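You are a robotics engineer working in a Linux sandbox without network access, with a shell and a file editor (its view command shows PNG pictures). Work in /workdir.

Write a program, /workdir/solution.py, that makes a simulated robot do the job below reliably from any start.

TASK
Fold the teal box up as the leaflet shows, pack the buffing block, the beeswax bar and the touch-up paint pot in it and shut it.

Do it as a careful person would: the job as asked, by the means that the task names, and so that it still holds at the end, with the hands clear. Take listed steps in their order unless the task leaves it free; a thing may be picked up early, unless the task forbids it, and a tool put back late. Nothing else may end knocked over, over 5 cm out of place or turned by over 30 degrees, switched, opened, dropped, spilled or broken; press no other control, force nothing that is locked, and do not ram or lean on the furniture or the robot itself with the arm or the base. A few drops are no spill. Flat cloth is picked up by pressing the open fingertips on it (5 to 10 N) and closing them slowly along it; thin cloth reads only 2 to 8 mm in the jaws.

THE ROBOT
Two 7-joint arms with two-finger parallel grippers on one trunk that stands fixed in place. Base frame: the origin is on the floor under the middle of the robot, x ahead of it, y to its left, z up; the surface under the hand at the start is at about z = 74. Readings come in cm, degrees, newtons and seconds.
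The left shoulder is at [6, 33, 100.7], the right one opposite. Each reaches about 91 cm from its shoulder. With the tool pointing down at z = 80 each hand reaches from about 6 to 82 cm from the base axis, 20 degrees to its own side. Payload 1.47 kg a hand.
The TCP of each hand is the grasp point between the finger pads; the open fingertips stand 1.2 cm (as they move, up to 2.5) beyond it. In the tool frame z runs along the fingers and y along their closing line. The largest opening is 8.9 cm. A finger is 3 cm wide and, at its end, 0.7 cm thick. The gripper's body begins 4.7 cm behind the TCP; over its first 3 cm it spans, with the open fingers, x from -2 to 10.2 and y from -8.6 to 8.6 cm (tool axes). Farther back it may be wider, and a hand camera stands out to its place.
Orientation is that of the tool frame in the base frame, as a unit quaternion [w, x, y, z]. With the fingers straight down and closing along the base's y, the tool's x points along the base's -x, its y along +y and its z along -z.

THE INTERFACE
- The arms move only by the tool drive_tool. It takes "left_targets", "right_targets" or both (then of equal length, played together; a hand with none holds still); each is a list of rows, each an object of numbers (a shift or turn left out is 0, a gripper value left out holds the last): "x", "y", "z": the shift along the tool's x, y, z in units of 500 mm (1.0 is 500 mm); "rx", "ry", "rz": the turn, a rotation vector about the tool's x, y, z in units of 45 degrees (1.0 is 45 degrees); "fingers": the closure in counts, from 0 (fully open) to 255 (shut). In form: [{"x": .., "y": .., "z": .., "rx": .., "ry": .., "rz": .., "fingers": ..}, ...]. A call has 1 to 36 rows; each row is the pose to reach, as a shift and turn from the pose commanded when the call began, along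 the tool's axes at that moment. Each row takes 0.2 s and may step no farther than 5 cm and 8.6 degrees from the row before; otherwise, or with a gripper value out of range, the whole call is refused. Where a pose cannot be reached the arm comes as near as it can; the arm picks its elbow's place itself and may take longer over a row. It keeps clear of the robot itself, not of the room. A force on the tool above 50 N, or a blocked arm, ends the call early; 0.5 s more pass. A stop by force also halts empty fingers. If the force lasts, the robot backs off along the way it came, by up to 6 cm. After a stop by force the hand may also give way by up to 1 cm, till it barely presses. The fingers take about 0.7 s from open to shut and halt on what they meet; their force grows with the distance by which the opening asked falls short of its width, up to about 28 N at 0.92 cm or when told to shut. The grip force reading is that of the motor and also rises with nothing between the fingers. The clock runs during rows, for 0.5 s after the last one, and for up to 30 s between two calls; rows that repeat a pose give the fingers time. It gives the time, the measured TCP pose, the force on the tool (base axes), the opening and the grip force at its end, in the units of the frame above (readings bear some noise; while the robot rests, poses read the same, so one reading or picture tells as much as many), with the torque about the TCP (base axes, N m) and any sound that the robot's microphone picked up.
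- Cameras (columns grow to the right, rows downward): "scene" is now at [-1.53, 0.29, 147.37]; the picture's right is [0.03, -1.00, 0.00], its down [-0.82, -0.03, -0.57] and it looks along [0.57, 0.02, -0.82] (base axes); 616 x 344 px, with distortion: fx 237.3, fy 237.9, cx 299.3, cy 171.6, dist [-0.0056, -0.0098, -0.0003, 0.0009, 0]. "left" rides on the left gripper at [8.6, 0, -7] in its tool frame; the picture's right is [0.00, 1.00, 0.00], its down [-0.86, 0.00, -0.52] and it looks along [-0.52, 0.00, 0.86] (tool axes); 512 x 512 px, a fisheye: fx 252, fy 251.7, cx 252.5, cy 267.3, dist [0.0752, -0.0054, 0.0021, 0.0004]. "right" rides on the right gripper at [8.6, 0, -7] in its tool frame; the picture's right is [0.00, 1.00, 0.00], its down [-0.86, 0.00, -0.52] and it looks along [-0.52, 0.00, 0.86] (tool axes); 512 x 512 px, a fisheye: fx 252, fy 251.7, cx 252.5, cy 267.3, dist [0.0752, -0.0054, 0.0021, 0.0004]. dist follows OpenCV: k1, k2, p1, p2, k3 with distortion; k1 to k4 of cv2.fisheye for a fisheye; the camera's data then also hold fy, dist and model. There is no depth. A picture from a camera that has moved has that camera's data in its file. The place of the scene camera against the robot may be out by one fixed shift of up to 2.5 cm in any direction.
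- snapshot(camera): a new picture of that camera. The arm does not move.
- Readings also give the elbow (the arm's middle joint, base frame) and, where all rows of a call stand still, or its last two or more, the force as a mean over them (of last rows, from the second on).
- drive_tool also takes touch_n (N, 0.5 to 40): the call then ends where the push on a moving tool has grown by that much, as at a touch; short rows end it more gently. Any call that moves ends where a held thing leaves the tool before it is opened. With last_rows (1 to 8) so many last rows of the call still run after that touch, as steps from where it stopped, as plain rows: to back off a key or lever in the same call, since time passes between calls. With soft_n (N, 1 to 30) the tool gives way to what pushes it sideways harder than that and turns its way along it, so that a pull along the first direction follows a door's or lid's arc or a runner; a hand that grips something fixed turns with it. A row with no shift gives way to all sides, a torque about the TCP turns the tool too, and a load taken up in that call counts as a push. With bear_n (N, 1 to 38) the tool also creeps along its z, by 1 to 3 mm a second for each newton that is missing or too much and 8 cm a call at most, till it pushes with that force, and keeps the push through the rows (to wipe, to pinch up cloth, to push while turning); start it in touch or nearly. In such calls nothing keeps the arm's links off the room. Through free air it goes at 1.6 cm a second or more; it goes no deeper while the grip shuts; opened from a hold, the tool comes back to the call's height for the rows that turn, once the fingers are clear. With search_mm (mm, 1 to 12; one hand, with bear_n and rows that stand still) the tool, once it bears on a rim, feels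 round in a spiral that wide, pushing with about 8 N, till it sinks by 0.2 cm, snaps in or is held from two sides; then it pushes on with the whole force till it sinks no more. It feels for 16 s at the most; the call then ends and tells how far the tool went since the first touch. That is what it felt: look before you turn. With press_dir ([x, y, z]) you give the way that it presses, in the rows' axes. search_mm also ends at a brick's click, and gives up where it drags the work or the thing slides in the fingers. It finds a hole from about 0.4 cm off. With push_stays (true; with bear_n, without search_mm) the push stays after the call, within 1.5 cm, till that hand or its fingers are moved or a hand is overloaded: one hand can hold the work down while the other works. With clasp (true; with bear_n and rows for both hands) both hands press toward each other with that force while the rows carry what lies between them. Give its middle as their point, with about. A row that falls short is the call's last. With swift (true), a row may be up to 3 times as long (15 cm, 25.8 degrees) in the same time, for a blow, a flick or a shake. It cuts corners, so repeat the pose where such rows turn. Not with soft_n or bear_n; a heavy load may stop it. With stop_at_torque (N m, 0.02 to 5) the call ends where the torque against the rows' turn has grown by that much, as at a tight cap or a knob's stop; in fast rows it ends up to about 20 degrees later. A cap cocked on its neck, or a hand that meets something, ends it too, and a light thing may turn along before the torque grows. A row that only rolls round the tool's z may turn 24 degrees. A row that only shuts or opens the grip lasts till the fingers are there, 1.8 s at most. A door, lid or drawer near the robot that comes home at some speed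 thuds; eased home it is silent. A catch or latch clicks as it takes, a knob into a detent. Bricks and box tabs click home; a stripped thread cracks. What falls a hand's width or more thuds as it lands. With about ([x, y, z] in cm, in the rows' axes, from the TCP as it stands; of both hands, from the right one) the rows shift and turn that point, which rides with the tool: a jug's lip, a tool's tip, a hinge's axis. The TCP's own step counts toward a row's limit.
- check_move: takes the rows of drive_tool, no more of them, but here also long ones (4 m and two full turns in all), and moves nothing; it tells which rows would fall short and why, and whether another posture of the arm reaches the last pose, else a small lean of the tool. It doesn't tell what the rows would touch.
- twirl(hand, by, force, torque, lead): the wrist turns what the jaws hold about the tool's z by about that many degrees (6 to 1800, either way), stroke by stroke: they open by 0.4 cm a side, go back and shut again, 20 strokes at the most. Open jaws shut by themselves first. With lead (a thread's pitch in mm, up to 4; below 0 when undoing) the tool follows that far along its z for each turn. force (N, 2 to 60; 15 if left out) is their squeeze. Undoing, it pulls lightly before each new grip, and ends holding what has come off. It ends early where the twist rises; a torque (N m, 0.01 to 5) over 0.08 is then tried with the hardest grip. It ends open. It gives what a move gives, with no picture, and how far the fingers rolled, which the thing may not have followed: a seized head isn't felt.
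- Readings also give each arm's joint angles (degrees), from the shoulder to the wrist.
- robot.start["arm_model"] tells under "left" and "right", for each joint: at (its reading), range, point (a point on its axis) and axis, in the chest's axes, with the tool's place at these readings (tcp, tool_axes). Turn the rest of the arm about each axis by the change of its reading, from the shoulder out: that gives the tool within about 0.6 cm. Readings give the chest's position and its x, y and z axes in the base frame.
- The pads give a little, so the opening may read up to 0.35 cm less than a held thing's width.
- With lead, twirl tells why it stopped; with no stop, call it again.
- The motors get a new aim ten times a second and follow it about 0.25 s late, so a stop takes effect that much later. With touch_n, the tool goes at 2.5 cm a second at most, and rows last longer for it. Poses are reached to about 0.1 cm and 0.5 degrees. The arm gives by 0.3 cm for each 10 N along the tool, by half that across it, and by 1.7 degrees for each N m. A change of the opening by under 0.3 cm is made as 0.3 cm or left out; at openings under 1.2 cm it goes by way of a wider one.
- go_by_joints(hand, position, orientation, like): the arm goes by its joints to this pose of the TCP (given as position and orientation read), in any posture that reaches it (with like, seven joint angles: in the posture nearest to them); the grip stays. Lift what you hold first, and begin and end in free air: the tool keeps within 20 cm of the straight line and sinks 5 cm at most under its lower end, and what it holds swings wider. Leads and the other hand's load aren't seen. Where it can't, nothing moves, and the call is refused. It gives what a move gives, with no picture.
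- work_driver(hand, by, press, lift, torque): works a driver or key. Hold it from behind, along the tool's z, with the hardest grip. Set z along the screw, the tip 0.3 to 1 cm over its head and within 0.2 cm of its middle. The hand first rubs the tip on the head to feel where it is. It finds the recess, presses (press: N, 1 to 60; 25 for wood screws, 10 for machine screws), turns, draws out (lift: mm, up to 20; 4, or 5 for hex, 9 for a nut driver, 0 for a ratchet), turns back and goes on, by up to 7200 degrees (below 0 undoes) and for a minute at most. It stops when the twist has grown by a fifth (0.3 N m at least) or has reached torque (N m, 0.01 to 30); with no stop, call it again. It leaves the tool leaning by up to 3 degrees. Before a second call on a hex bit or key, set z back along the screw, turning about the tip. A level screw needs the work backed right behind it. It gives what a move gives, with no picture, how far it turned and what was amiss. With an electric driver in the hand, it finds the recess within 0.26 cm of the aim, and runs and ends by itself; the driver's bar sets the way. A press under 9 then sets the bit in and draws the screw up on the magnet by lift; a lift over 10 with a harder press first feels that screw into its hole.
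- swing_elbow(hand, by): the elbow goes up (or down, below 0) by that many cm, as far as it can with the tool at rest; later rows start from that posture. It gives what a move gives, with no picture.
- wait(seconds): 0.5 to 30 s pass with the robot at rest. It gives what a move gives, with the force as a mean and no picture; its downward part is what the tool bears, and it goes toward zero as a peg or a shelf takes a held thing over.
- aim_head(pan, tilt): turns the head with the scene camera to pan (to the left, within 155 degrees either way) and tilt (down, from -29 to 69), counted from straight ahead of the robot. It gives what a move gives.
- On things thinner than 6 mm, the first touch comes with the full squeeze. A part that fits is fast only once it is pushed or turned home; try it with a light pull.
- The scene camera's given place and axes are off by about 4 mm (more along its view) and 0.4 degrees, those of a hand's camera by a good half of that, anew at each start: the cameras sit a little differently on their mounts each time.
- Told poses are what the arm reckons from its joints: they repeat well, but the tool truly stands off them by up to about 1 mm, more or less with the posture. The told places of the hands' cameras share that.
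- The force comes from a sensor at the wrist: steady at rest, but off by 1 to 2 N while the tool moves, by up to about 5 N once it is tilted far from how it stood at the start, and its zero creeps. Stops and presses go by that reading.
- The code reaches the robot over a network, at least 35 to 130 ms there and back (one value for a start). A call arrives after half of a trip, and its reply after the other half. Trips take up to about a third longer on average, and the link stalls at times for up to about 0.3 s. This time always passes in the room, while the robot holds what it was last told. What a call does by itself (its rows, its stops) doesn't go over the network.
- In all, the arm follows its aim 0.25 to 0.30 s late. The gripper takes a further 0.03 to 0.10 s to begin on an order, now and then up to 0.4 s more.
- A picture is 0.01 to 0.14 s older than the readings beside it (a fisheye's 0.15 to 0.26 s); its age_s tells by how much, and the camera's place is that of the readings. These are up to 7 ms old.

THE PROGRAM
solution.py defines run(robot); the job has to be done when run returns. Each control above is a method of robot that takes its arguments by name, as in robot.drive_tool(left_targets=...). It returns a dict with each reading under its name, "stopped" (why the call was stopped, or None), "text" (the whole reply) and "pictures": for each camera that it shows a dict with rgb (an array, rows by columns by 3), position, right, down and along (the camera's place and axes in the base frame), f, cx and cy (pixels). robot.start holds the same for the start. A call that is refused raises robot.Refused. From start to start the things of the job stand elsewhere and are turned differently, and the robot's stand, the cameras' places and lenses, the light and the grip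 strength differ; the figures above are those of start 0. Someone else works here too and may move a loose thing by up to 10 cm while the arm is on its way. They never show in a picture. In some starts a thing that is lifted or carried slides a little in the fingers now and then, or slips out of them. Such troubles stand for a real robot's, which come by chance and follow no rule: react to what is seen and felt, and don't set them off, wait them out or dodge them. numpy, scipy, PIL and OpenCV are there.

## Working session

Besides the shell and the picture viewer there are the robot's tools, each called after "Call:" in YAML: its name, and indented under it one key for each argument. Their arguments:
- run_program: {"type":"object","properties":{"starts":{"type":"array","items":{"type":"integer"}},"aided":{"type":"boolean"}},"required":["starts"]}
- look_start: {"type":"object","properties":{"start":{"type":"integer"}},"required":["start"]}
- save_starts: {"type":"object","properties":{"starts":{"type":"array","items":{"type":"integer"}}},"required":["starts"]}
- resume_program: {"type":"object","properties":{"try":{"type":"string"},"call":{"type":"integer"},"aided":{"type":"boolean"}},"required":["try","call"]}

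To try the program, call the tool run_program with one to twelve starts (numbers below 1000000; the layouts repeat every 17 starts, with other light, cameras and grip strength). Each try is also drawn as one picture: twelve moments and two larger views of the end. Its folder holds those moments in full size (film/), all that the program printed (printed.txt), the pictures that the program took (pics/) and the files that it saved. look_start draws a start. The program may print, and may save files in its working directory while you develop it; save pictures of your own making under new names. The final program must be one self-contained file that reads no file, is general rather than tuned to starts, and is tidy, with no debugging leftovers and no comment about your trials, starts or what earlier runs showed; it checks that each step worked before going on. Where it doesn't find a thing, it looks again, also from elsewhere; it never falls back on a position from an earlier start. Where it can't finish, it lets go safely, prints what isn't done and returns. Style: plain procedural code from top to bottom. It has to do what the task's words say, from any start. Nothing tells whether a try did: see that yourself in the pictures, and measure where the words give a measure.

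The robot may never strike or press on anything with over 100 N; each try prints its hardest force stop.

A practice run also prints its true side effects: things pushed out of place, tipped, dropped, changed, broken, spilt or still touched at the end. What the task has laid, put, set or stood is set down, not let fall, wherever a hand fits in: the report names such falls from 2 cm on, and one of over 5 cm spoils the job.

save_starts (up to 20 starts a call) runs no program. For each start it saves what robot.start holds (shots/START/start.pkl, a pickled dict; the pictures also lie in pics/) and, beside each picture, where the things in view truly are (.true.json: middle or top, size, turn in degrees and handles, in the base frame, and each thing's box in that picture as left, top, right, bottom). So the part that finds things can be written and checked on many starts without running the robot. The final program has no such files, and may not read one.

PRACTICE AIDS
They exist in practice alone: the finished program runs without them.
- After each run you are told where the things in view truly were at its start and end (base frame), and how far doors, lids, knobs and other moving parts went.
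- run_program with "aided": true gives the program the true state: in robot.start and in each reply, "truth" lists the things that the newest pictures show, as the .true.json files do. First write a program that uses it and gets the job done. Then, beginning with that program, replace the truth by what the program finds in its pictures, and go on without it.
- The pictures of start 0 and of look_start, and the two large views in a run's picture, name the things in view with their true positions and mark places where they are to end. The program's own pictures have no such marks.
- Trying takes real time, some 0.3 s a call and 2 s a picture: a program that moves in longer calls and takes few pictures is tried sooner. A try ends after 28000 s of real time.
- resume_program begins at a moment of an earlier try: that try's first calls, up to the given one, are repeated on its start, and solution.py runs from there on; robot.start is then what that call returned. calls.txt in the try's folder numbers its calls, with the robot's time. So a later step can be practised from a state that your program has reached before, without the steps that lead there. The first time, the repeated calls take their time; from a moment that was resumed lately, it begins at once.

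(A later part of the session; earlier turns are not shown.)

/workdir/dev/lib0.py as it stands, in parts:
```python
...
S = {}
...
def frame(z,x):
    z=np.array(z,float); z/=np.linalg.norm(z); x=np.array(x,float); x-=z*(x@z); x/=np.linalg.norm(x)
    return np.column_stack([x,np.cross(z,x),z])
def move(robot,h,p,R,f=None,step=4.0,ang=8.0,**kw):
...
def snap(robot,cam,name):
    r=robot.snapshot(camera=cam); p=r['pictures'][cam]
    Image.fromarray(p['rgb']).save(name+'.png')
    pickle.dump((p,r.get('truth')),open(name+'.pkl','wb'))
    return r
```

Call:
run_program:
  starts: [10]
  aided: true

```text
start 10: the program ran to its end; ended at 12 s after 12 calls; force stops 0; side effects: none; picture: runs/002_start10/film.png
truly, at the start (base frame, cm): teal box middle [42.3, 11.4, 74.1], turned -94.0 degrees; buffing block middle [59.4, -12.2, 75.9], turned 97.0 degrees; teal box inside top [42.5, 11.4, 74.3], turned -94.0 degrees; beeswax bar middle [51.5, -13.9, 75.9], turned 108.0 degrees; touch-up paint pot middle [43.7, -15.5, 76.1], turned 102.0 degrees; teal box left back ear middle [52.8, 21.8, 74.1], turned to 0.0 degrees (shut 90.0, open 0.0); teal box left side middle [43.1, 22.4, 74.1], turned to 0.0 degrees (shut 90.0, open 0.0); teal box back wall middle [52.1, 10.7, 74.1], turned to -0.0 degrees (shut 90.0, open 0.0); teal box left lid wing middle [62.4, 20.1, 74.1], turned to 0.0 degrees (shut 90.0, open 0.0); teal box left front ear middle [33.1, 23.1, 74.1], turned to -0.0 degrees (shut 90.0, open 0.0); teal box lid middle [61.4, 10.1, 74.1], turned to 0.0 degrees (shut 90.0, open 0.0); teal box front wall middle [32.5, 12.1, 74.1], turned to -0.0 degrees (shut 90.0, open 0.0); small goods board middle [51.5, -13.9, 74.4], turned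 102.0 degrees; teal box wall top middle [29.8, 12.2, 74.1], turned to -0.0 degrees (shut 90.0, open 0.0); teal box right back ear middle [51.3, -0.3, 74.1], turned to 0.0 degrees (shut 90.0, open 0.0); teal box right side middle [41.6, 0.4, 74.1], turned to 0.0 degrees (shut 90.0, open 0.0)
truly, at the end (base frame, cm): teal box middle [42.3, 11.4, 74.1], turned -94.0 degrees; buffing block middle [59.4, -12.2, 75.9], turned 97.0 degrees; teal box inside top [42.5, 11.4, 74.3], turned -94.0 degrees; beeswax bar middle [51.5, -13.9, 75.9], turned 108.0 degrees; touch-up paint pot middle [43.7, -15.5, 76.1], turned 102.0 degrees; teal box right lid wing middle [61.1, 0.1, 74.1], turned to 0.0 degrees (shut 90.0, open 0.0); teal box lid flap middle [70.3, 9.5, 74.1], turned to 0.0 degrees (shut 90.0, open 0.0); teal box lid middle [61.4, 10.1, 74.1], turned to 0.0 degrees (shut 90.0, open 0.0); care kit box leaflet middle [87.2, 1.1, 87.3], turned -88.0 degrees; teal box right back ear middle [51.3, -0.3, 74.1], turned to 0.0 degrees (shut 90.0, open 0.0); teal box back wall middle [52.1, 10.7, 74.1], turned to -0.0 degrees (shut 90.0, open 0.0); teal box left lid wing middle [62.4, 20.1, 74.1], turned to 0.0 degrees (shut 90.0, open 0.0); small goods board middle [51.5, -13.9, 74.4], turned 102.0 degrees; teal box left back ear middle [52.8, 21.8, 74.1], turned to 0.0 degrees (shut 90.0, open 0.0); teal box right side middle [41.6, 0.4, 74.1], turned to 0.0 degrees (shut 90.0, open 0.0); teal box left side middle [43.1, 22.4, 74.1], turned to 0.0 degrees (shut 90.0, open 0.0)
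truly, parts that move: teal box left back ear turns from 90 (shut) to 0 (open) degrees: 0 at the start, 0 to 0 on the way, 0 at the end; teal box left side turns from 90 (shut) to 0 (open) degrees: 0 at the start, 0 to 0 on the way, 0 at the end; teal box back wall turns from 90 (shut) to 0 (open) degrees: -0 at the start, -0 to -0 on the way, -0 at the end; teal box left lid wing turns from 90 (shut) to 0 (open) degrees: 0 at the start, 0 to 0 on the way, 0 at the end; teal box left front ear turns from 90 (shut) to 0 (open) degrees: -0 at the start, -0 to -0 on the way, -0 at the end; teal box lid turns from 90 (shut) to 0 (open) degrees: 0 at the start, 0 to 0 on the way, 0 at the end; teal box front wall turns from 90 (shut) to 0 (open) degrees: -0 at the start, -0 to -0 on the way, -0 at the end; teal box wall top turns from 90 (shut) to 0 (open) degrees: -0 at the start, -0 to -0 on the way, -0 at the end
tre": [59.4, -12.2, 75.9], "size": [6.8, 4.2, 2.0], "yaw": 97.0, "tilt": 0, "foot_top_z": [74.9, 76.9]}, {"name": "teal box inside", "top": [42.5, 11.4, 74.3], "size": [14.6, 11.1], "yaw": -94.0}, {"name": "beeswax bar", "centre": [51.5, -13.9, 75.9], "size": [7.0, 3.2, 2.0], "yaw": 108.0, "tilt": 0, "foot_top_z": [74.9, 76.9]}, {"name": "touch-up paint pot", "centre": [43.7, -15.5, 76.1], "size": [4.2, 4.2, 2.5], "yaw": 102.0, "tilt": 0, "foot_top_z": [74.9, 77.4]}, {"name": "teal box right lid wing", "centre": [61.1, 0.1, 74.1], "handles": [[62.1, -1.4, 74.1]], "moves": "turns", "axis": [-1.0, 0.07, 0.0], "pivot": [60.9, 1.9, 74.1], "now": 0.0, "shut_open": [90.0, 0.0]}, {"name": "teal box lid flap", "centre": [70.3, 9.5, 74.1], "handles": [[71.5, 9.4, 74.1]], "moves": "turns", "axis": [-0.07, -1.0, 0.0], "pivot": [68.3, 9.7, 74.1], "now": 0.0, "shut_open": [90.0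, 0.0]}, {"name": "teal box lid", "centre": [61.4, 10.1, 74.1], "moves": "turns", "axis": [-0.07, -1.0, 0.0], "pivot": [54.5, 10.6, 74.1], "now": 0.0, "shut_open": [90.0, 0.0]}, {"name": "care kit box leaflet", "centre": [87.2, 1.1, 87.3], "size": [42.0, 19.3, 26.5], "yaw": -88.0, "tilt": 0, "foot_top_z": [74.0, 100.5]}, {"name": "teal box right back ear", "centre": [51.3, -0.3, 74.1], "handles": [[53.4, 0.0, 74.1]], "moves": "turns", "axis": [-0.07, -1.0, 0.0], "pivot": [48.7, -0.2, 74.1], "now": 0.0, "shut_open": [90.0, 0.0]}, {"name": "teal box back wall", "centre": [52.1, 10.7, 74.1], "moves": "turns", "axis": [-0.07, -1.0, 0.0], "pivot": [49.7, 10.9, 74.1], "now": -0.0, "shut_open": [90.0, 0.0]}, {"name": "teal box left lid wing", "centre": [62.4, 20.1, 74.1], "handles": [[63.6, 21.4, 74.1]], "moves": "turns", "axis": [1.0, -0.07, 0.0], "pivot": [62.0, 18.3, 74.1], "now": 0.0, "shut_open": [90.0, 0.0]}, {"name": "small goods board", "centre": [51.5, -13.9, 74.4], "size": [13.0, 25.0, 0.9], "yaw": 102.0, "tilt": 0, "foot_top_z": [74.0, 74.9]}, {"name": "teal box left back ear", "centre": [52.8, 21.8, 74.1], "handles": [[54.8, 20.7, 74.1]], "moves": "turns", "axis": [-0.07, -1.0, 0.0], "pivot": [50.1, 22.0, 74.1], "now": 0.0, "shut_open": [90.0, 0.0]}, {"name": "teal box right side", "centre": [41.6, 0.4, 74.1], "moves": "turns", "axis": [-1.0, 0.07, 0.0], "pivot": [41.8, 2.8, 74.1], "now": 0.0, "shut_open": [90.0, 0.0]}, {"name": "teal box left side", "centre": [43.1, 22.4, 74.1], "moves": "turns", "axis": [1.0, -0.07, 0.0], "pivot": [42.9, 20.0, 74.1], "now": 0.0, "shut_open": [90.0, 0.0]}]
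```

```bash
cd /workdir; ls -R runs/002_start10; cat runs/002_start10/calls.txt; cut -c1-600 runs/002_start10/printed.txt | head -70
```

```text
runs/002_start10:
calls.txt
film
film.png
leaf0.pkl
leaf0.png
leaf1.pkl
leaf1.png
pics
printed.txt
scene.pkl
scene.png
solution.py
top0.pkl
top0.png
top1.pkl
top1.png
top2.pkl
top2.png

runs/002_start10/film:
00_0s.png
01_0s.png
02_7s.png
03_7s.png
04_7s.png
05_7s.png
06_12s.png
07_12s.png
08_12s.png
09_12s.png
10_12s.png
11_12s.png

runs/002_start10/pics:
000_left.json
000_left.png
000_right.json
000_right.png
000_scene.json
000_scene.png
003_left.json
003_left.png
005_left.json
005_left.png
008_left.json
008_left.png
010_left.json
010_left.png
012_left.json
012_left.png
013_scene.json
013_scene.png
1 1.7 s drive_tool
2 3.2 s drive_tool
3 3.3 s snapshot
4 4.8 s drive_tool
5 4.9 s snapshot
6 6.9 s drive_tool
7 7.0 s snapshot
8 9.7 s drive_tool
9 10.0 s snapshot
10 11.3 s drive_tool
11 11.4 s snapshot
12 11.7 s snapshot
[{"name": "teal box", "centre": [42.3, 11.4, 74.1], "size": [17.3, 14.8, 0.3], "yaw": -94.0, "tilt": 0, "foot_top_z": [74.0, 74.3]}, {"name": "buffing block", "centre": [59.4, -12.2, 75.9], "size": [6.8, 4.2, 2.0], "yaw": 97.0, "tilt": 0, "foot_top_z": [74.9, 76.9]}, {"name": "teal box inside", "top": [42.5, 11.4, 74.3], "size": [14.6, 11.1], "yaw": -94.0}, {"name": "beeswax bar", "centre": [51.5, -13.9, 75.9], "size": [7.0, 3.2, 2.0], "yaw": 108.0, "tilt": 0, "foot_top_z": [74.9, 76.9]}, {"name": "touch-up paint pot", "centre": [43.7, -15.5, 76.1], "size": [4.2, 4.2, 2.5], "yaw": 102.0, "tilt
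['Refused', 'start']
time: 1.7
left_position: [48.87, 21.52, 98.64]
left_orientation: [0.0, 0.0, 1.0, 0.0]
left_wrist_force: [-0.1, 0.0, 0.1]
left_moment: [0.01, -0.01, 0.0]
left_opening: 8.88
left_gripper_force: 0.1
left_joint angles: [103.2, -33.5, -74.2, 118.0, -33.3, 75.0, -138.5]
left_elbow: [14.3, 46.39, 125.89]
right_position: [44.91, -34.97, 104.99]
right_orientation: [0.0, 0.003, 1.0, 0.003]
right_wrist_force: [-0.4, 0.1, 0.2]
right_moment: [-0.01, -0.06, -0.01]
right_opening: 8.88
right_gripper_force: 0.1
right_joint angles: [25.1, -19.2, -24.0, 120.9, -7.5, 76.9, -175.7]
right_elbow: [2.31, -37.09, 129.89]
right joints allow a turn about the tool's z of: [360.0, 0.0]
the right forearm leant on something, up to 16 N
chest position: [-0.01, 0.0, 100.68]
chest axes: [[1.0, 0.0, 0.0], [0.0, 1.0, 0.0], [0.0, 0.0, 1.0]]
head pan, tilt: [0.2, 55.9]
stops so far: 1
stopped in row 4 (right hand): the arm was blocked (forearm on something outside); the commanded pose is now the measured one
dict_keys(['stopped', 'text', 'time', 'left_position', 'left_orientation', 'left_wrist_force', 'left_moment', 'left_opening', 'left_gripper_force', 'left_joint angles', 'left_elbow', 'right_position', 'right_orientation', 'right_wrist_force', 'right_moment', 'right_opening', 'right_gripper_force', 'right_joint angles', 'right_elbow', "right joints allow a turn about the tool's z of", 'the right forearm leant on something, up to 16 N', 'chest position', 'chest axes', 'head pan, tilt', 'stops so far', 'stopped in row 4 (right hand)', 'truth', 'pictures']) dict_keys([])
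time: 6.9
left_position: [35.92, 12.13, 91.99]
left_orientation: [-0.267, 0.0, 0.964, 0.003]
left_wrist_force: [0.5, -0.5, 0.5]
left_moment: [0.09, 0.03, -0.07]
left_opening: 8.88
left_gripper_force: 0.0
left_joint angles: [134.3, -73.2, -79.1, 114.9, -40.4, 101.9, -104.9]
left_elbow: [29.12, 49.3, 110.09]
right_position: [44.89, -34.89, 104.98]
right_orientation: [-0.001, 0.002, 1.0, 0.004]
right_wrist_force: [-0.2, -0.1, -0.1]
right_moment: [0.01, -0.04, 0.0]
right_opening: 8.88
right_gripper_force: 0.0
right_joint angles: [25.1, -19.2, -23.9, 120.9, -7.5, 76.9, -175.7]
right_elbow: [2.3, -37.13, 129.9]
left joints allow a turn about the tool's z of: [90.0, -330.0]
the right forearm leant on something, up to 7 N
chest position: [-0.01, 0.0, 100.68]
chest axes: [[1.0, 0.0001, -0.0001], [-0.0001, 1.0, 0.0], [0.0001, 0.0, 1.0]]
head pan, tilt: [0.2, 55.9]
stops so far: 1
time: 9.7
left_position: [62.02, 1.95, 92.04]
left_orientation: [0.339, -0.001, 0.941, -0.001]
left_wrist_force: [-0.3, -0.4, -1.2]
left_moment: [0.06, -0.13, 0.04]
left_opening: 8.88
left_gripper_force: 0.1
left_joint angles: [150.6, -60.3, -94.0, 109.3, -103.5, 71.1, -92.6]
left_elbow: [30.91, 41.0, 114.91]
right_position: [44.89, -34.9, 104.99]
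right_orientation: [0.0, 0.002, 1.0, 0.002]
right_wrist_force: [-0.1, -0.1, 0.0]
right_moment: [0.01, -0.02, 0.0]
right_opening: 8.88
right_gripper_force: 0.1
right_joint angles: [25.1, -19.3, -23.9, 121.0, -7.5, 76.9, -175.6]
right_elbow: [2.21, -37.1, 129.91]
left joints allow a turn about the tool's z of: [80.0, -290.0]
chest position: [-0.01, 0.0, 100.68]
chest axes: [[1.0, -0.0001, 0.0], [0.0001, 1.0, 0.0], [0.0, 0.0, 1.0]]
```

View /workdir/runs/002_start10/film.png

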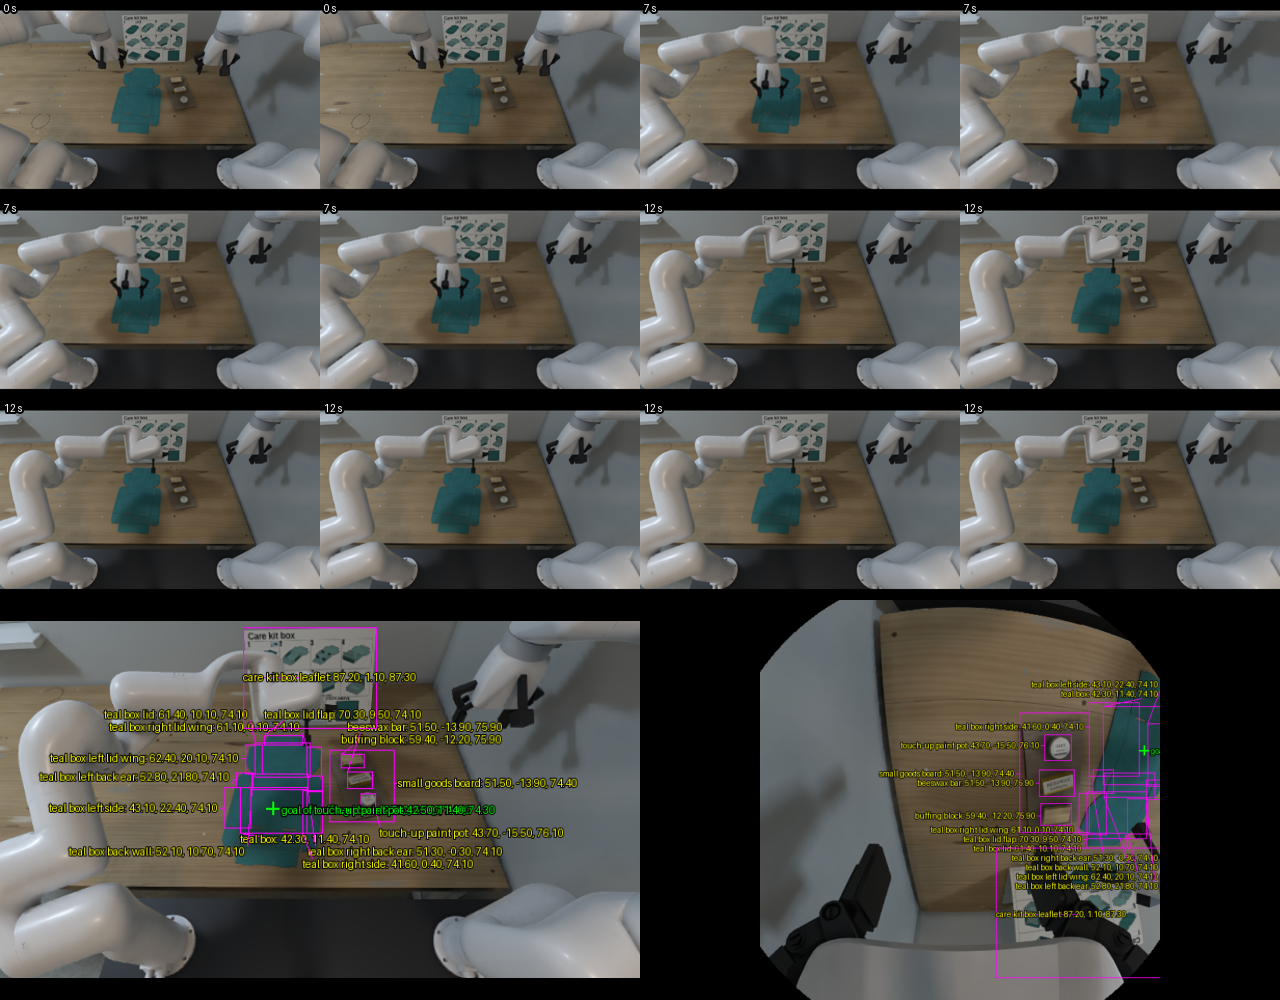

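```bash
cd /workdir; python3 -c "
from PIL import Image
d='runs/002_start10/'
m=Image.new('RGB',(1800,900))
for i,n in enumerate(['leaf0','leaf1']): m.paste(Image.open(d+n+'.png').rotate(180).resize((900,900),Image.LANCZOS),(i*900,0))
m.save('pics/a.png')
m=Image.new('RGB',(2100,700))
for i,n in enumerate(['top0','top1','top2']): m.paste(Image.open(d+n+'.png').rotate(180).resize((700,700),Image.LANCZOS),(i*700,0))
m.save('pics/b.png')
"
```

```text
(no output)
```

View /workdir/pics/a.png

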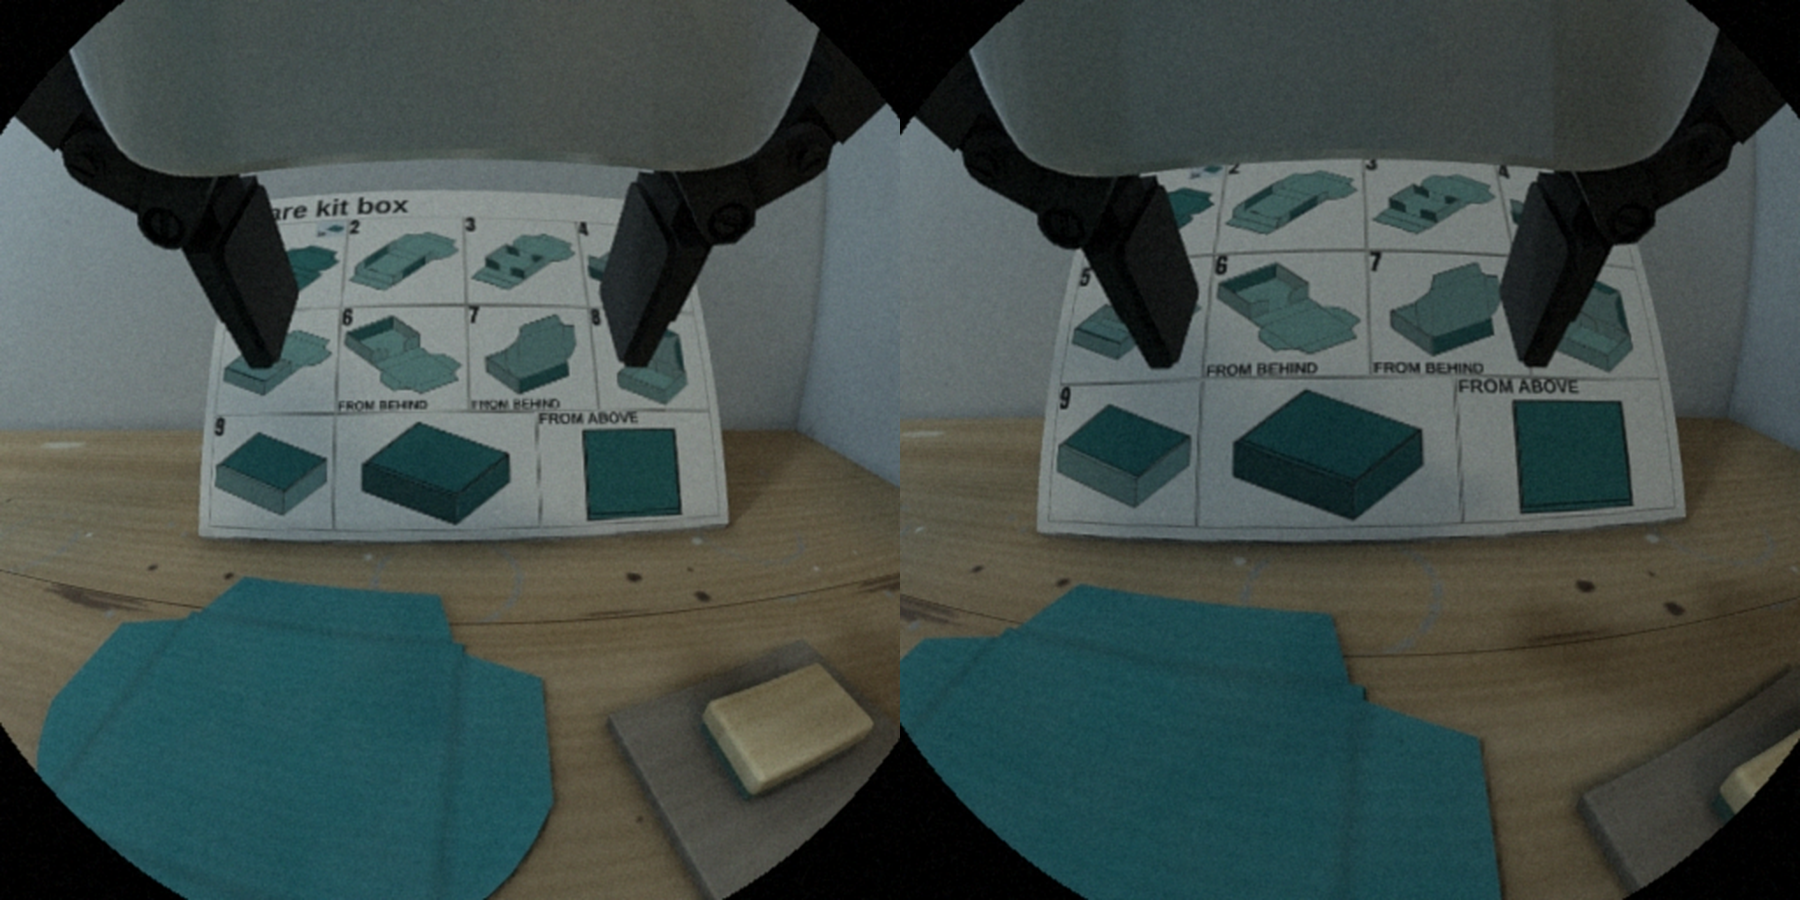

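View /workdir/pics/b.png

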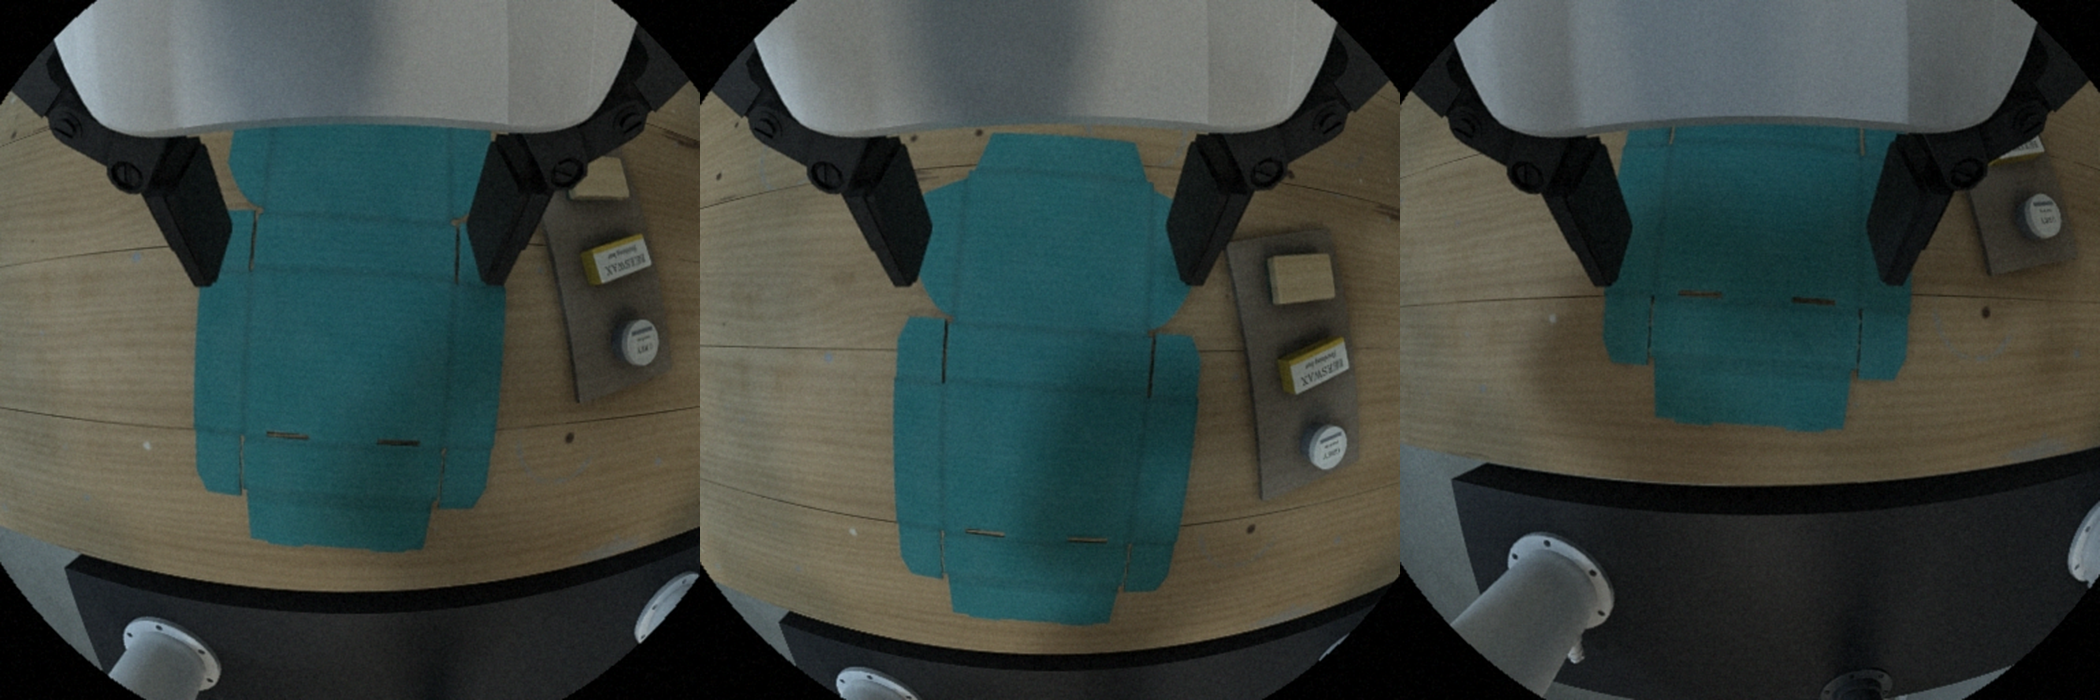

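```bash
cd /workdir; cat dev/lib0.py > solution.py; cat >> solution.py <<'EOF'
def run(robot):
    S['r']=robot.start
    a=np.radians(75)
    L=frame([np.sin(a),0,-np.cos(a)],[-1,0,0])
    k=0
    r=move(robot,'left',[62,15,104],L,f=0)
    for (x,y,z) in [(72,12,104),(72,-6,104),(70,-6,96),(70,12,96),(66,3,100)]:
        r=move(robot,'left',[x,y,z],L,f=0)
        print(r['left_position'],r['stopped'])
        snap(robot,'left',f'leaf{k}'); k+=1
    r=move(robot,'left',[55,15,104],L,f=255)
    snap(robot,'left','closed')
    print(r['text'])
EOF
python3 - <<'EOF'
import json,glob,numpy as np,collections
acc=collections.defaultdict(list)
for f in glob.glob('shots/*/pics/*.true.json'):
    th=json.load(open(f))['things']
    b=[t for t in th if t['name']=='teal box']
    if not b: continue
    b=b[0]; c=np.array(b['centre'][:2])
    n={t['name']:t for t in th}
    if 'teal box left side' in n and 'teal box right side' in n:
        d=np.array(n['teal box right side']['centre'][:2])-n['teal box left side']['centre'][:2]; a=np.arctan2(d[1],d[0])
    else: a=np.radians(b['yaw'])
    R=np.array([[np.cos(a),np.sin(a)],[-np.sin(a),np.cos(a)]])
    for t in th:
        if t['name'].startswith('teal'):
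            for k in ['centre','pivot','top']:
                if k in t: acc[t['name'],k].append(R@(np.array(t[k][:2])-c))
            if 'handles' in t: acc[t['name'],'handle'].append(R@(np.array(t['handles'][0][:2])-c))
        if 'leaflet' in t['name']: print(f,t)
for k in sorted(acc): print(k,len(acc[k]),np.round(np.mean(acc[k],0),2))
EOF
```

```text
('teal box', 'centre') 51 [0. 0.]
('teal box back wall', 'centre') 51 [0.01 9.83]
('teal box back wall', 'pivot') 51 [-0.   7.4]
('teal box front wall', 'centre') 51 [ 0.02 -9.82]
('teal box front wall', 'pivot') 51 [ 0.02 -7.4 ]
('teal box inner wall', 'centre') 36 [  0.02 -15.28]
('teal box inner wall', 'handle') 36 [  0.03 -16.81]
('teal box inner wall', 'pivot') 36 [  0.02 -12.88]
('teal box inside', 'top') 51 [0.01 0.16]
('teal box left back ear', 'centre') 45 [-11.03   9.78]
('teal box left back ear', 'handle') 45 [-10.09  11.81]
('teal box left back ear', 'pivot') 45 [-11.12   7.06]
('teal box left front ear', 'centre') 51 [-11.03 -10.  ]
('teal box left front ear', 'handle') 51 [-10.07 -12.28]
('teal box left front ear', 'pivot') 51 [-11.1   -7.08]
('teal box left lid wing', 'centre') 18 [-9.99 19.43]
('teal box left lid wing', 'handle') 18 [-11.37  20.56]
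('teal box left lid wing', 'pivot') 18 [-8.16 19.14]
('teal box left side', 'centre') 51 [-1.105e+01  1.000e-02]
('teal box left side', 'pivot') 51 [-8.64  0.01]
('teal box lid', 'centre') 18 [1.000e-02 1.914e+01]
('teal box lid', 'pivot') 18 [-1.00e-02  1.22e+01]
('teal box right back ear', 'centre') 48 [11.05  9.78]
('teal box right back ear', 'handle') 48 [10.63 11.82]
('teal box right back ear', 'pivot') 48 [11.12  7.08]
('teal box right front ear', 'centre') 36 [11.07 -9.99]
('teal box right front ear', 'handle') 36 [ 10.64 -12.26]
('teal box right front ear', 'pivot') 36 [11.14 -7.06]
('teal box right lid wing', 'centre') 9 [10.04 19.42]
('teal box right lid wing', 'handle') 9 [11.4  20.56]
('teal box right lid wing', 'pivot') 9 [ 8.23 19.16]
('teal box right side', 'centre') 51 [1.108e+01 1.000e-02]
('teal box right side', 'pivot') 51 [8.66 0.01]
('teal box wall top', 'centre') 45 [  0.02 -12.56]
('teal box wall top', 'pivot') 45 [  0.02 -12.2 ]
```

Call:
run_program:
  starts: [10]
  aided: true

```text
start 10: the program ran to its end; ended at 16 s after 13 calls; force stops 0; side effects: none; picture: runs/003_start10/film.png
truly, at the start (base frame, cm): teal box middle [42.3, 11.4, 74.1], turned -94.0 degrees; buffing block middle [59.4, -12.2, 75.9], turned 97.0 degrees; teal box inside top [42.5, 11.4, 74.3], turned -94.0 degrees; beeswax bar middle [51.5, -13.9, 75.9], turned 108.0 degrees; touch-up paint pot middle [43.7, -15.5, 76.1], turned 102.0 degrees; teal box left back ear middle [52.8, 21.8, 74.1], turned to 0.0 degrees (shut 90.0, open 0.0); teal box left side middle [43.1, 22.4, 74.1], turned to 0.0 degrees (shut 90.0, open 0.0); teal box back wall middle [52.1, 10.7, 74.1], turned to -0.0 degrees (shut 90.0, open 0.0); teal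 box left lid wing middle [62.4, 20.1, 74.1], turned to 0.0 degrees (shut 90.0, open 0.0); teal box left front ear middle [33.1, 23.1, 74.1], turned to -0.0 degrees (shut 90.0, open 0.0); teal box lid middle [61.4, 10.1, 74.1], turned to 0.0 degrees (shut 90.0, open 0.0); teal box front wall middle [32.5, 12.1, 74.1], turned to -0.0 degrees (shut 90.0, open 0.0); small goods board middle [51.5, -13.9, 74.4], turned 102.0 degrees; teal box wall top middle [29.8, 12.2, 74.1], turned to -0.0 degrees (shut 90.0, open 0.0); teal box right back ear middle [51.3, -0.3, 74.1], turned to 0.0 degrees (shut 90.0, open 0.0); teal box right side middle [41.6, 0.4, 74.1], turned to 0.0 degrees (shut 90.0, open 0.0)
truly, at the end (base frame, cm): teal box middle [42.3, 11.4, 74.1], turned -94.0 degrees; buffing block middle [59.4, -12.2, 75.9], turned 97.0 degrees; teal box inside top [42.5, 11.4, 74.3], turned -94.0 degrees; beeswax bar middle [51.5, -13.9, 75.9], turned 108.0 degrees; touch-up paint pot middle [43.7, -15.5, 76.1], turned 102.0 degrees; teal box back wall middle [52.1, 10.7, 74.1], turned to -0.0 degrees (shut 90.0, open 0.0); teal box left back ear middle [52.8, 21.8, 74.1], turned to 0.0 degrees (shut 90.0, open 0.0); teal box lid middle [61.4, 10.1, 74.1], turned to 0.0 degrees (shut 90.0, open 0.0); teal box left lid wing middle [62.4, 20.1, 74.1], turned to 0.0 degrees (shut 90.0, open 0.0); small goods board middle [51.5, -13.9, 74.4], turned 102.0 degrees; teal box left side middle [43.1, 22.4, 74.1], turned to 0.0 degrees (shut 90.0, open 0.0); teal box right back ear middle [51.3, -0.3, 74.1], turned to 0.0 degrees (shut 90.0, open 0.0); teal box right lid wing middle [61.1, 0.1, 74.1], turned to 0.0 degrees (shut 90.0, open 0.0); teal box lid flap middle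 [70.3, 9.5, 74.1], turned to 0.0 degrees (shut 90.0, open 0.0); teal box right side middle [41.6, 0.4, 74.1], turned to 0.0 degrees (shut 90.0, open 0.0); teal box front wall middle [32.5, 12.1, 74.1], turned to -0.0 degrees (shut 90.0, open 0.0)
truly, parts that move: teal box left back ear turns from 90 (shut) to 0 (open) degrees: 0 at the start, 0 to 0 on the way, 0 at the end; teal box left side turns from 90 (shut) to 0 (open) degrees: 0 at the start, 0 to 0 on the way, 0 at the end; teal box back wall turns from 90 (shut) to 0 (open) degrees: -0 at the start, -0 to -0 on the way, -0 at the end; teal box left lid wing turns from 90 (shut) to 0 (open) degrees: 0 at the start, 0 to 0 on the way, 0 at the end; teal box left front ear turns from 90 (shut) to 0 (open) degrees: -0 at the start, -0 to -0 on the way, -0 at the end; teal box lid turns from 90 (shut) to 0 (open) degrees: 0 at the start, 0 to 0 on the way, 0 at the end; teal box front wall turns from 90 (shut) to 0 (open) degrees: -0 at the start, -0 to -0 on the way, -0 at the end; teal box wall top turns from 90 (shut) to 0 (open) degrees: -0 at the start, -0 to -0 on the way, -0 at the end
[71.92, 12.04, 104.07] None
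[72.11, -6.04, 104.0] None
[69.94, -6.02, 96.04] None
[70.07, 11.89, 95.93] None
[66.03, 3.02, 99.98] None
time: 16.0
left_position: [55.02, 15.1, 103.99]
left_orientation: [0.61, -0.002, 0.792, -0.003]
left_wrist_force: [-1.1, -1.6, -2.6]
left_moment: [0.11, -0.4, 0.2]
left_opening: 0.0
left_gripper_force: 22.3
left_joint angles: [136.4, 31.6, -116.3, 135.3, -144.0, 11.4, -3.7]
left_elbow: [-0.41, 20.39, 126.9]
right_position: [40.61, -22.17, 103.24]
right_orientation: [0.0, 0.0, 1.0, 0.002]
right_wrist_force: [-0.1, -0.1, 0.0]
right_moment: [0.0, -0.02, -0.01]
right_opening: 8.88
right_gripper_force: 0.0
right_joint angles: [27.7, -22.9, -8.8, 128.4, -3.4, 74.3, -159.4]
right_elbow: [0.49, -36.8, 129.68]
left joints allow a turn about the tool's z of: [210.0, -210.0]
chest position: [-0.01, 0.0, 100.68]
chest axes: [[1.0, 0.0, 0.0], [0.0, 1.0, 0.0], [0.0, 0.0, 1.0]]
head pan, tilt: [0.2, 55.9]
```

```bash
cd /workdir; cat > dev/cam.py <<'EOF'
import numpy as np, cv2, pickle
def project(p,P):
    P=np.asarray(P,float); d=P-p['position']
    x,y,z=d@p['right'],d@p['down'],d@p['along']; k=p['dist']
    if p['model']=='fisheye':
        r=np.hypot(x,y)+1e-9; t=np.arctan2(r,z); td=t*(1+k[0]*t**2+k[1]*t**4+k[2]*t**6+k[3]*t**8)
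        a,b=x/r*td,y/r*td
    else:
        a,b=x/z,y/z; r2=a*a+b*b; s=1+k[0]*r2+k[1]*r2*r2+k[4]*r2**3
        a,b=a*s+2*k[2]*a*b+k[3]*(r2+2*a*a), b*s+k[2]*(r2+2*b*b)+2*k[3]*a*b
    return np.stack([p['cx']+p['f']*a,p['cy']+p['fy']*b],-1)
def plane(p,o,ex,ey,xr,yr,s):
    xs=np.arange(xr[0],xr[1],1/s); ys=np.arange(yr[1],yr[0],-1/s)
    X,Y=np.meshgrid(xs,ys); P=np.array(o)+X[...,None]*np.array(ex)+Y[...,None]*np.array(ey)
    uv=project(p,P).astype(np.float32)
    return cv2.remap(p['rgb'],uv[...,0],uv[...,1],cv2.INTER_CUBIC)
EOF
python3 - <<'EOF'
import sys; sys.path.insert(0,'dev')
from cam import *
from PIL import Image
d='runs/003_start10/'
ims=[]
a=np.radians(-88)
for n in range(4):
    p,t=pickle.load(open(d+f'leaf{n}.pkl','rb'))
    im=plane(p,[87,1.1,87.3],[np.cos(a),np.sin(a),0],[0.34,0,0.94],(-23,23),(-15,15),22)
    ims.append(np.clip(im*1.8,0,255).astype(np.uint8))
Image.fromarray(np.vstack([np.hstack(ims[:2]),np.hstack([ims[3],ims[2]])])).save('pics/a.png')
EOF
```

```text
(no output)
```

View /workdir/pics/a.png

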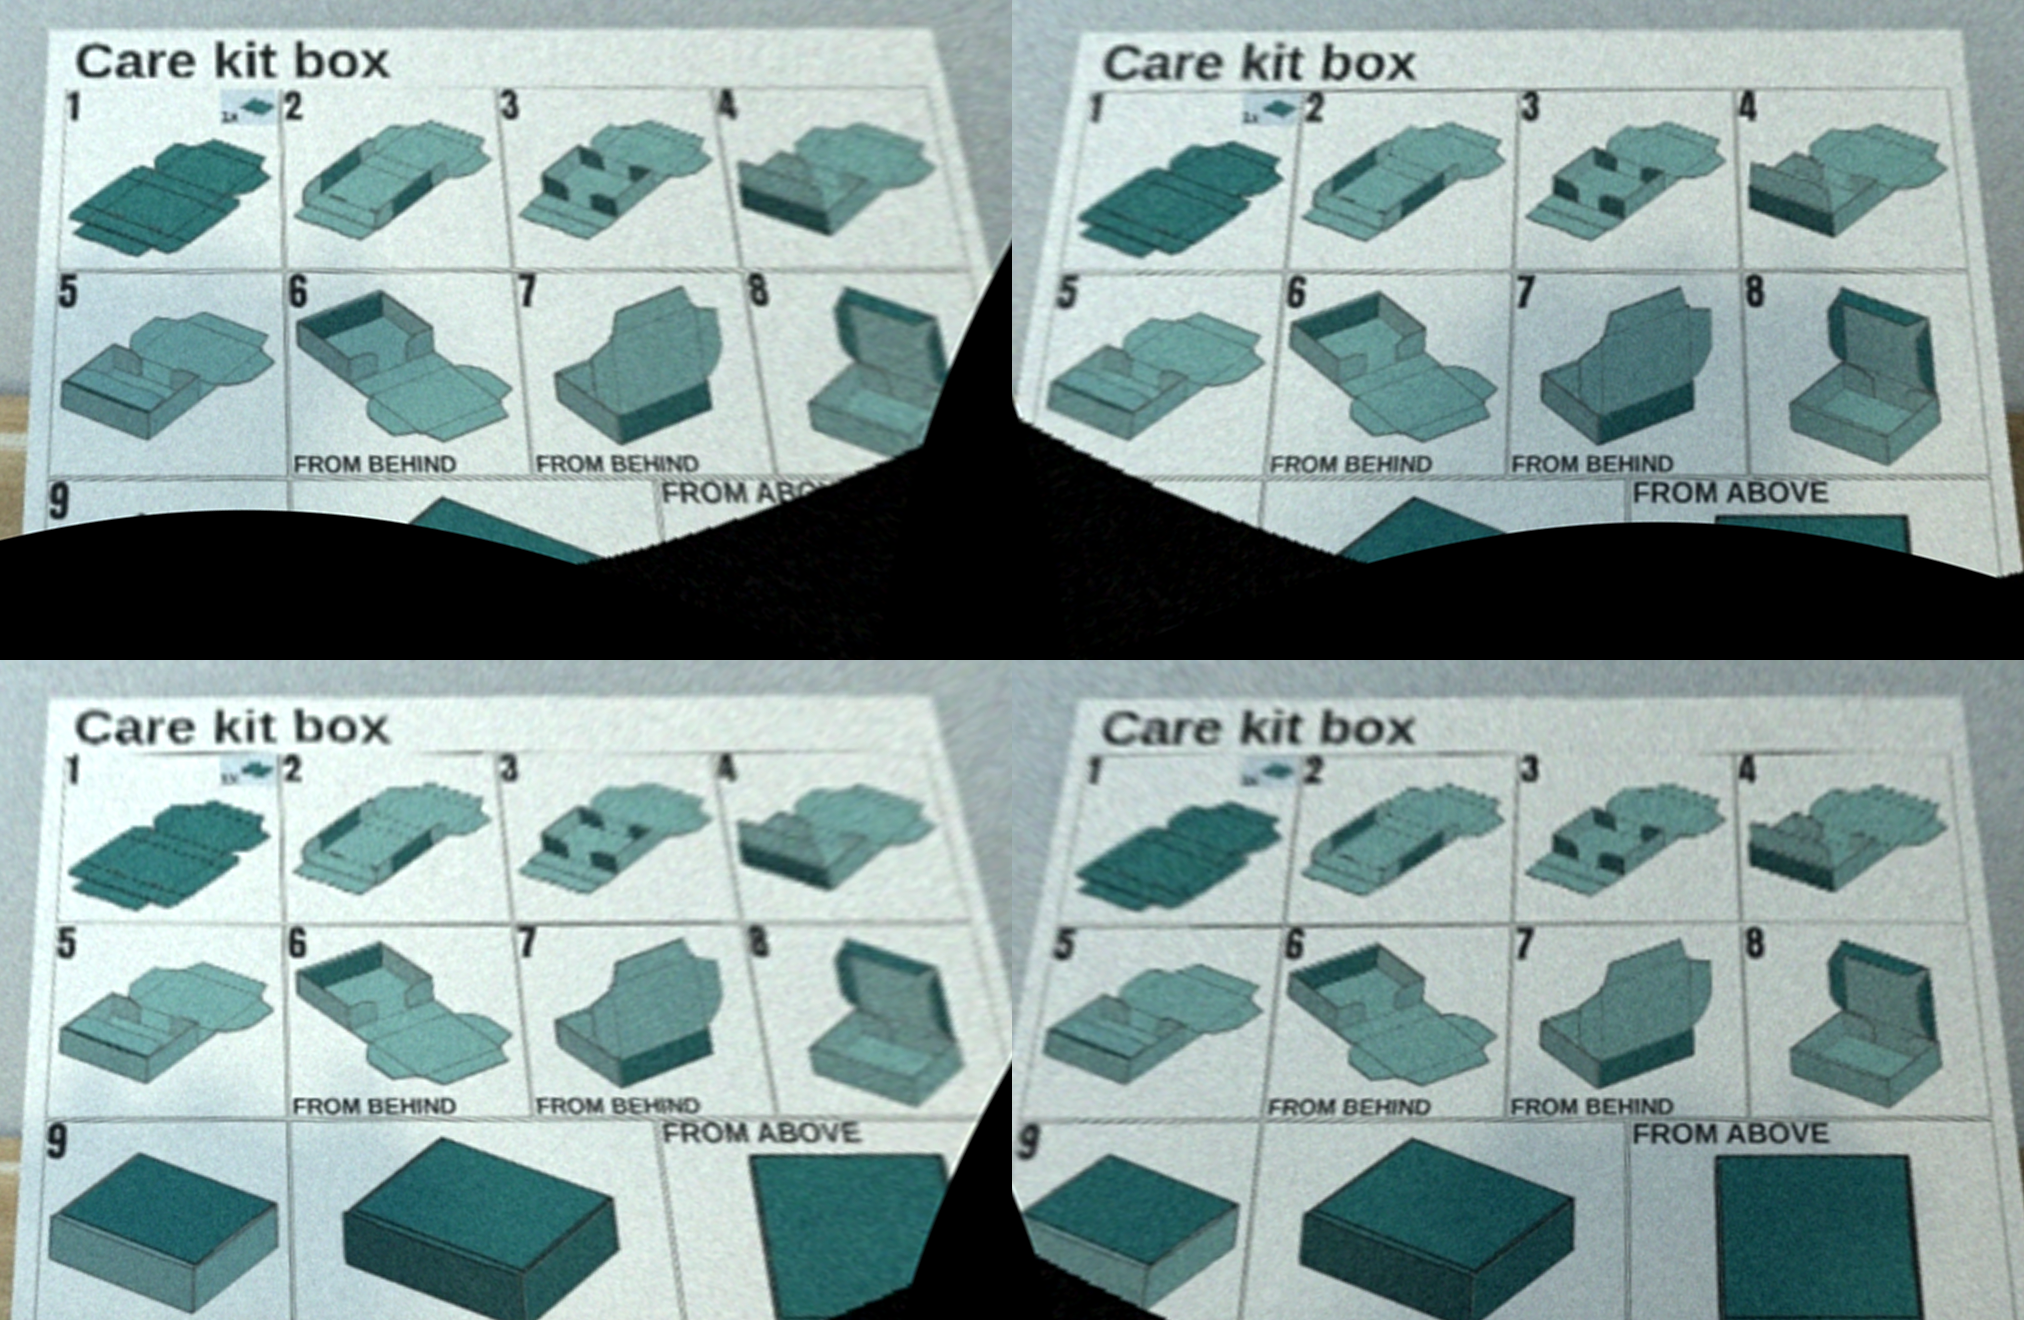

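View /workdir/runs/003_start10/closed.png

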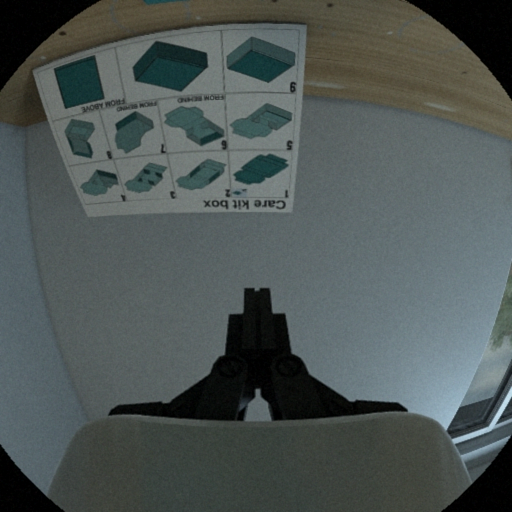

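```bash
cd /workdir; python3 - <<'EOF'
import sys; sys.path.insert(0,'dev')
from cam import *
from PIL import Image
d='runs/002_start10/'
ims=[]
a=np.radians(-94)
s=26
for n in range(2):
    p,t=pickle.load(open(d+f'top{n}.pkl','rb'))
    im=plane(p,[42.3,11.4,74.25],[np.cos(a),np.sin(a),0],[-np.sin(a),np.cos(a),0],(-16,16),(-20,32),s)
    im=np.clip(im*1.8,0,255).astype(np.uint8)
    for x in range(-16,17,2):
        for y in range(-20,33,2):
            cv2.circle(im,(int((x+16)*s),int((32-y)*s)),2 if (x%10 or y%10) else 4,(255,0,0),-1)
    ims.append(im)
Image.fromarray(np.hstack(ims)).save('pics/a.png')
EOF
```

```text
(no output)
```

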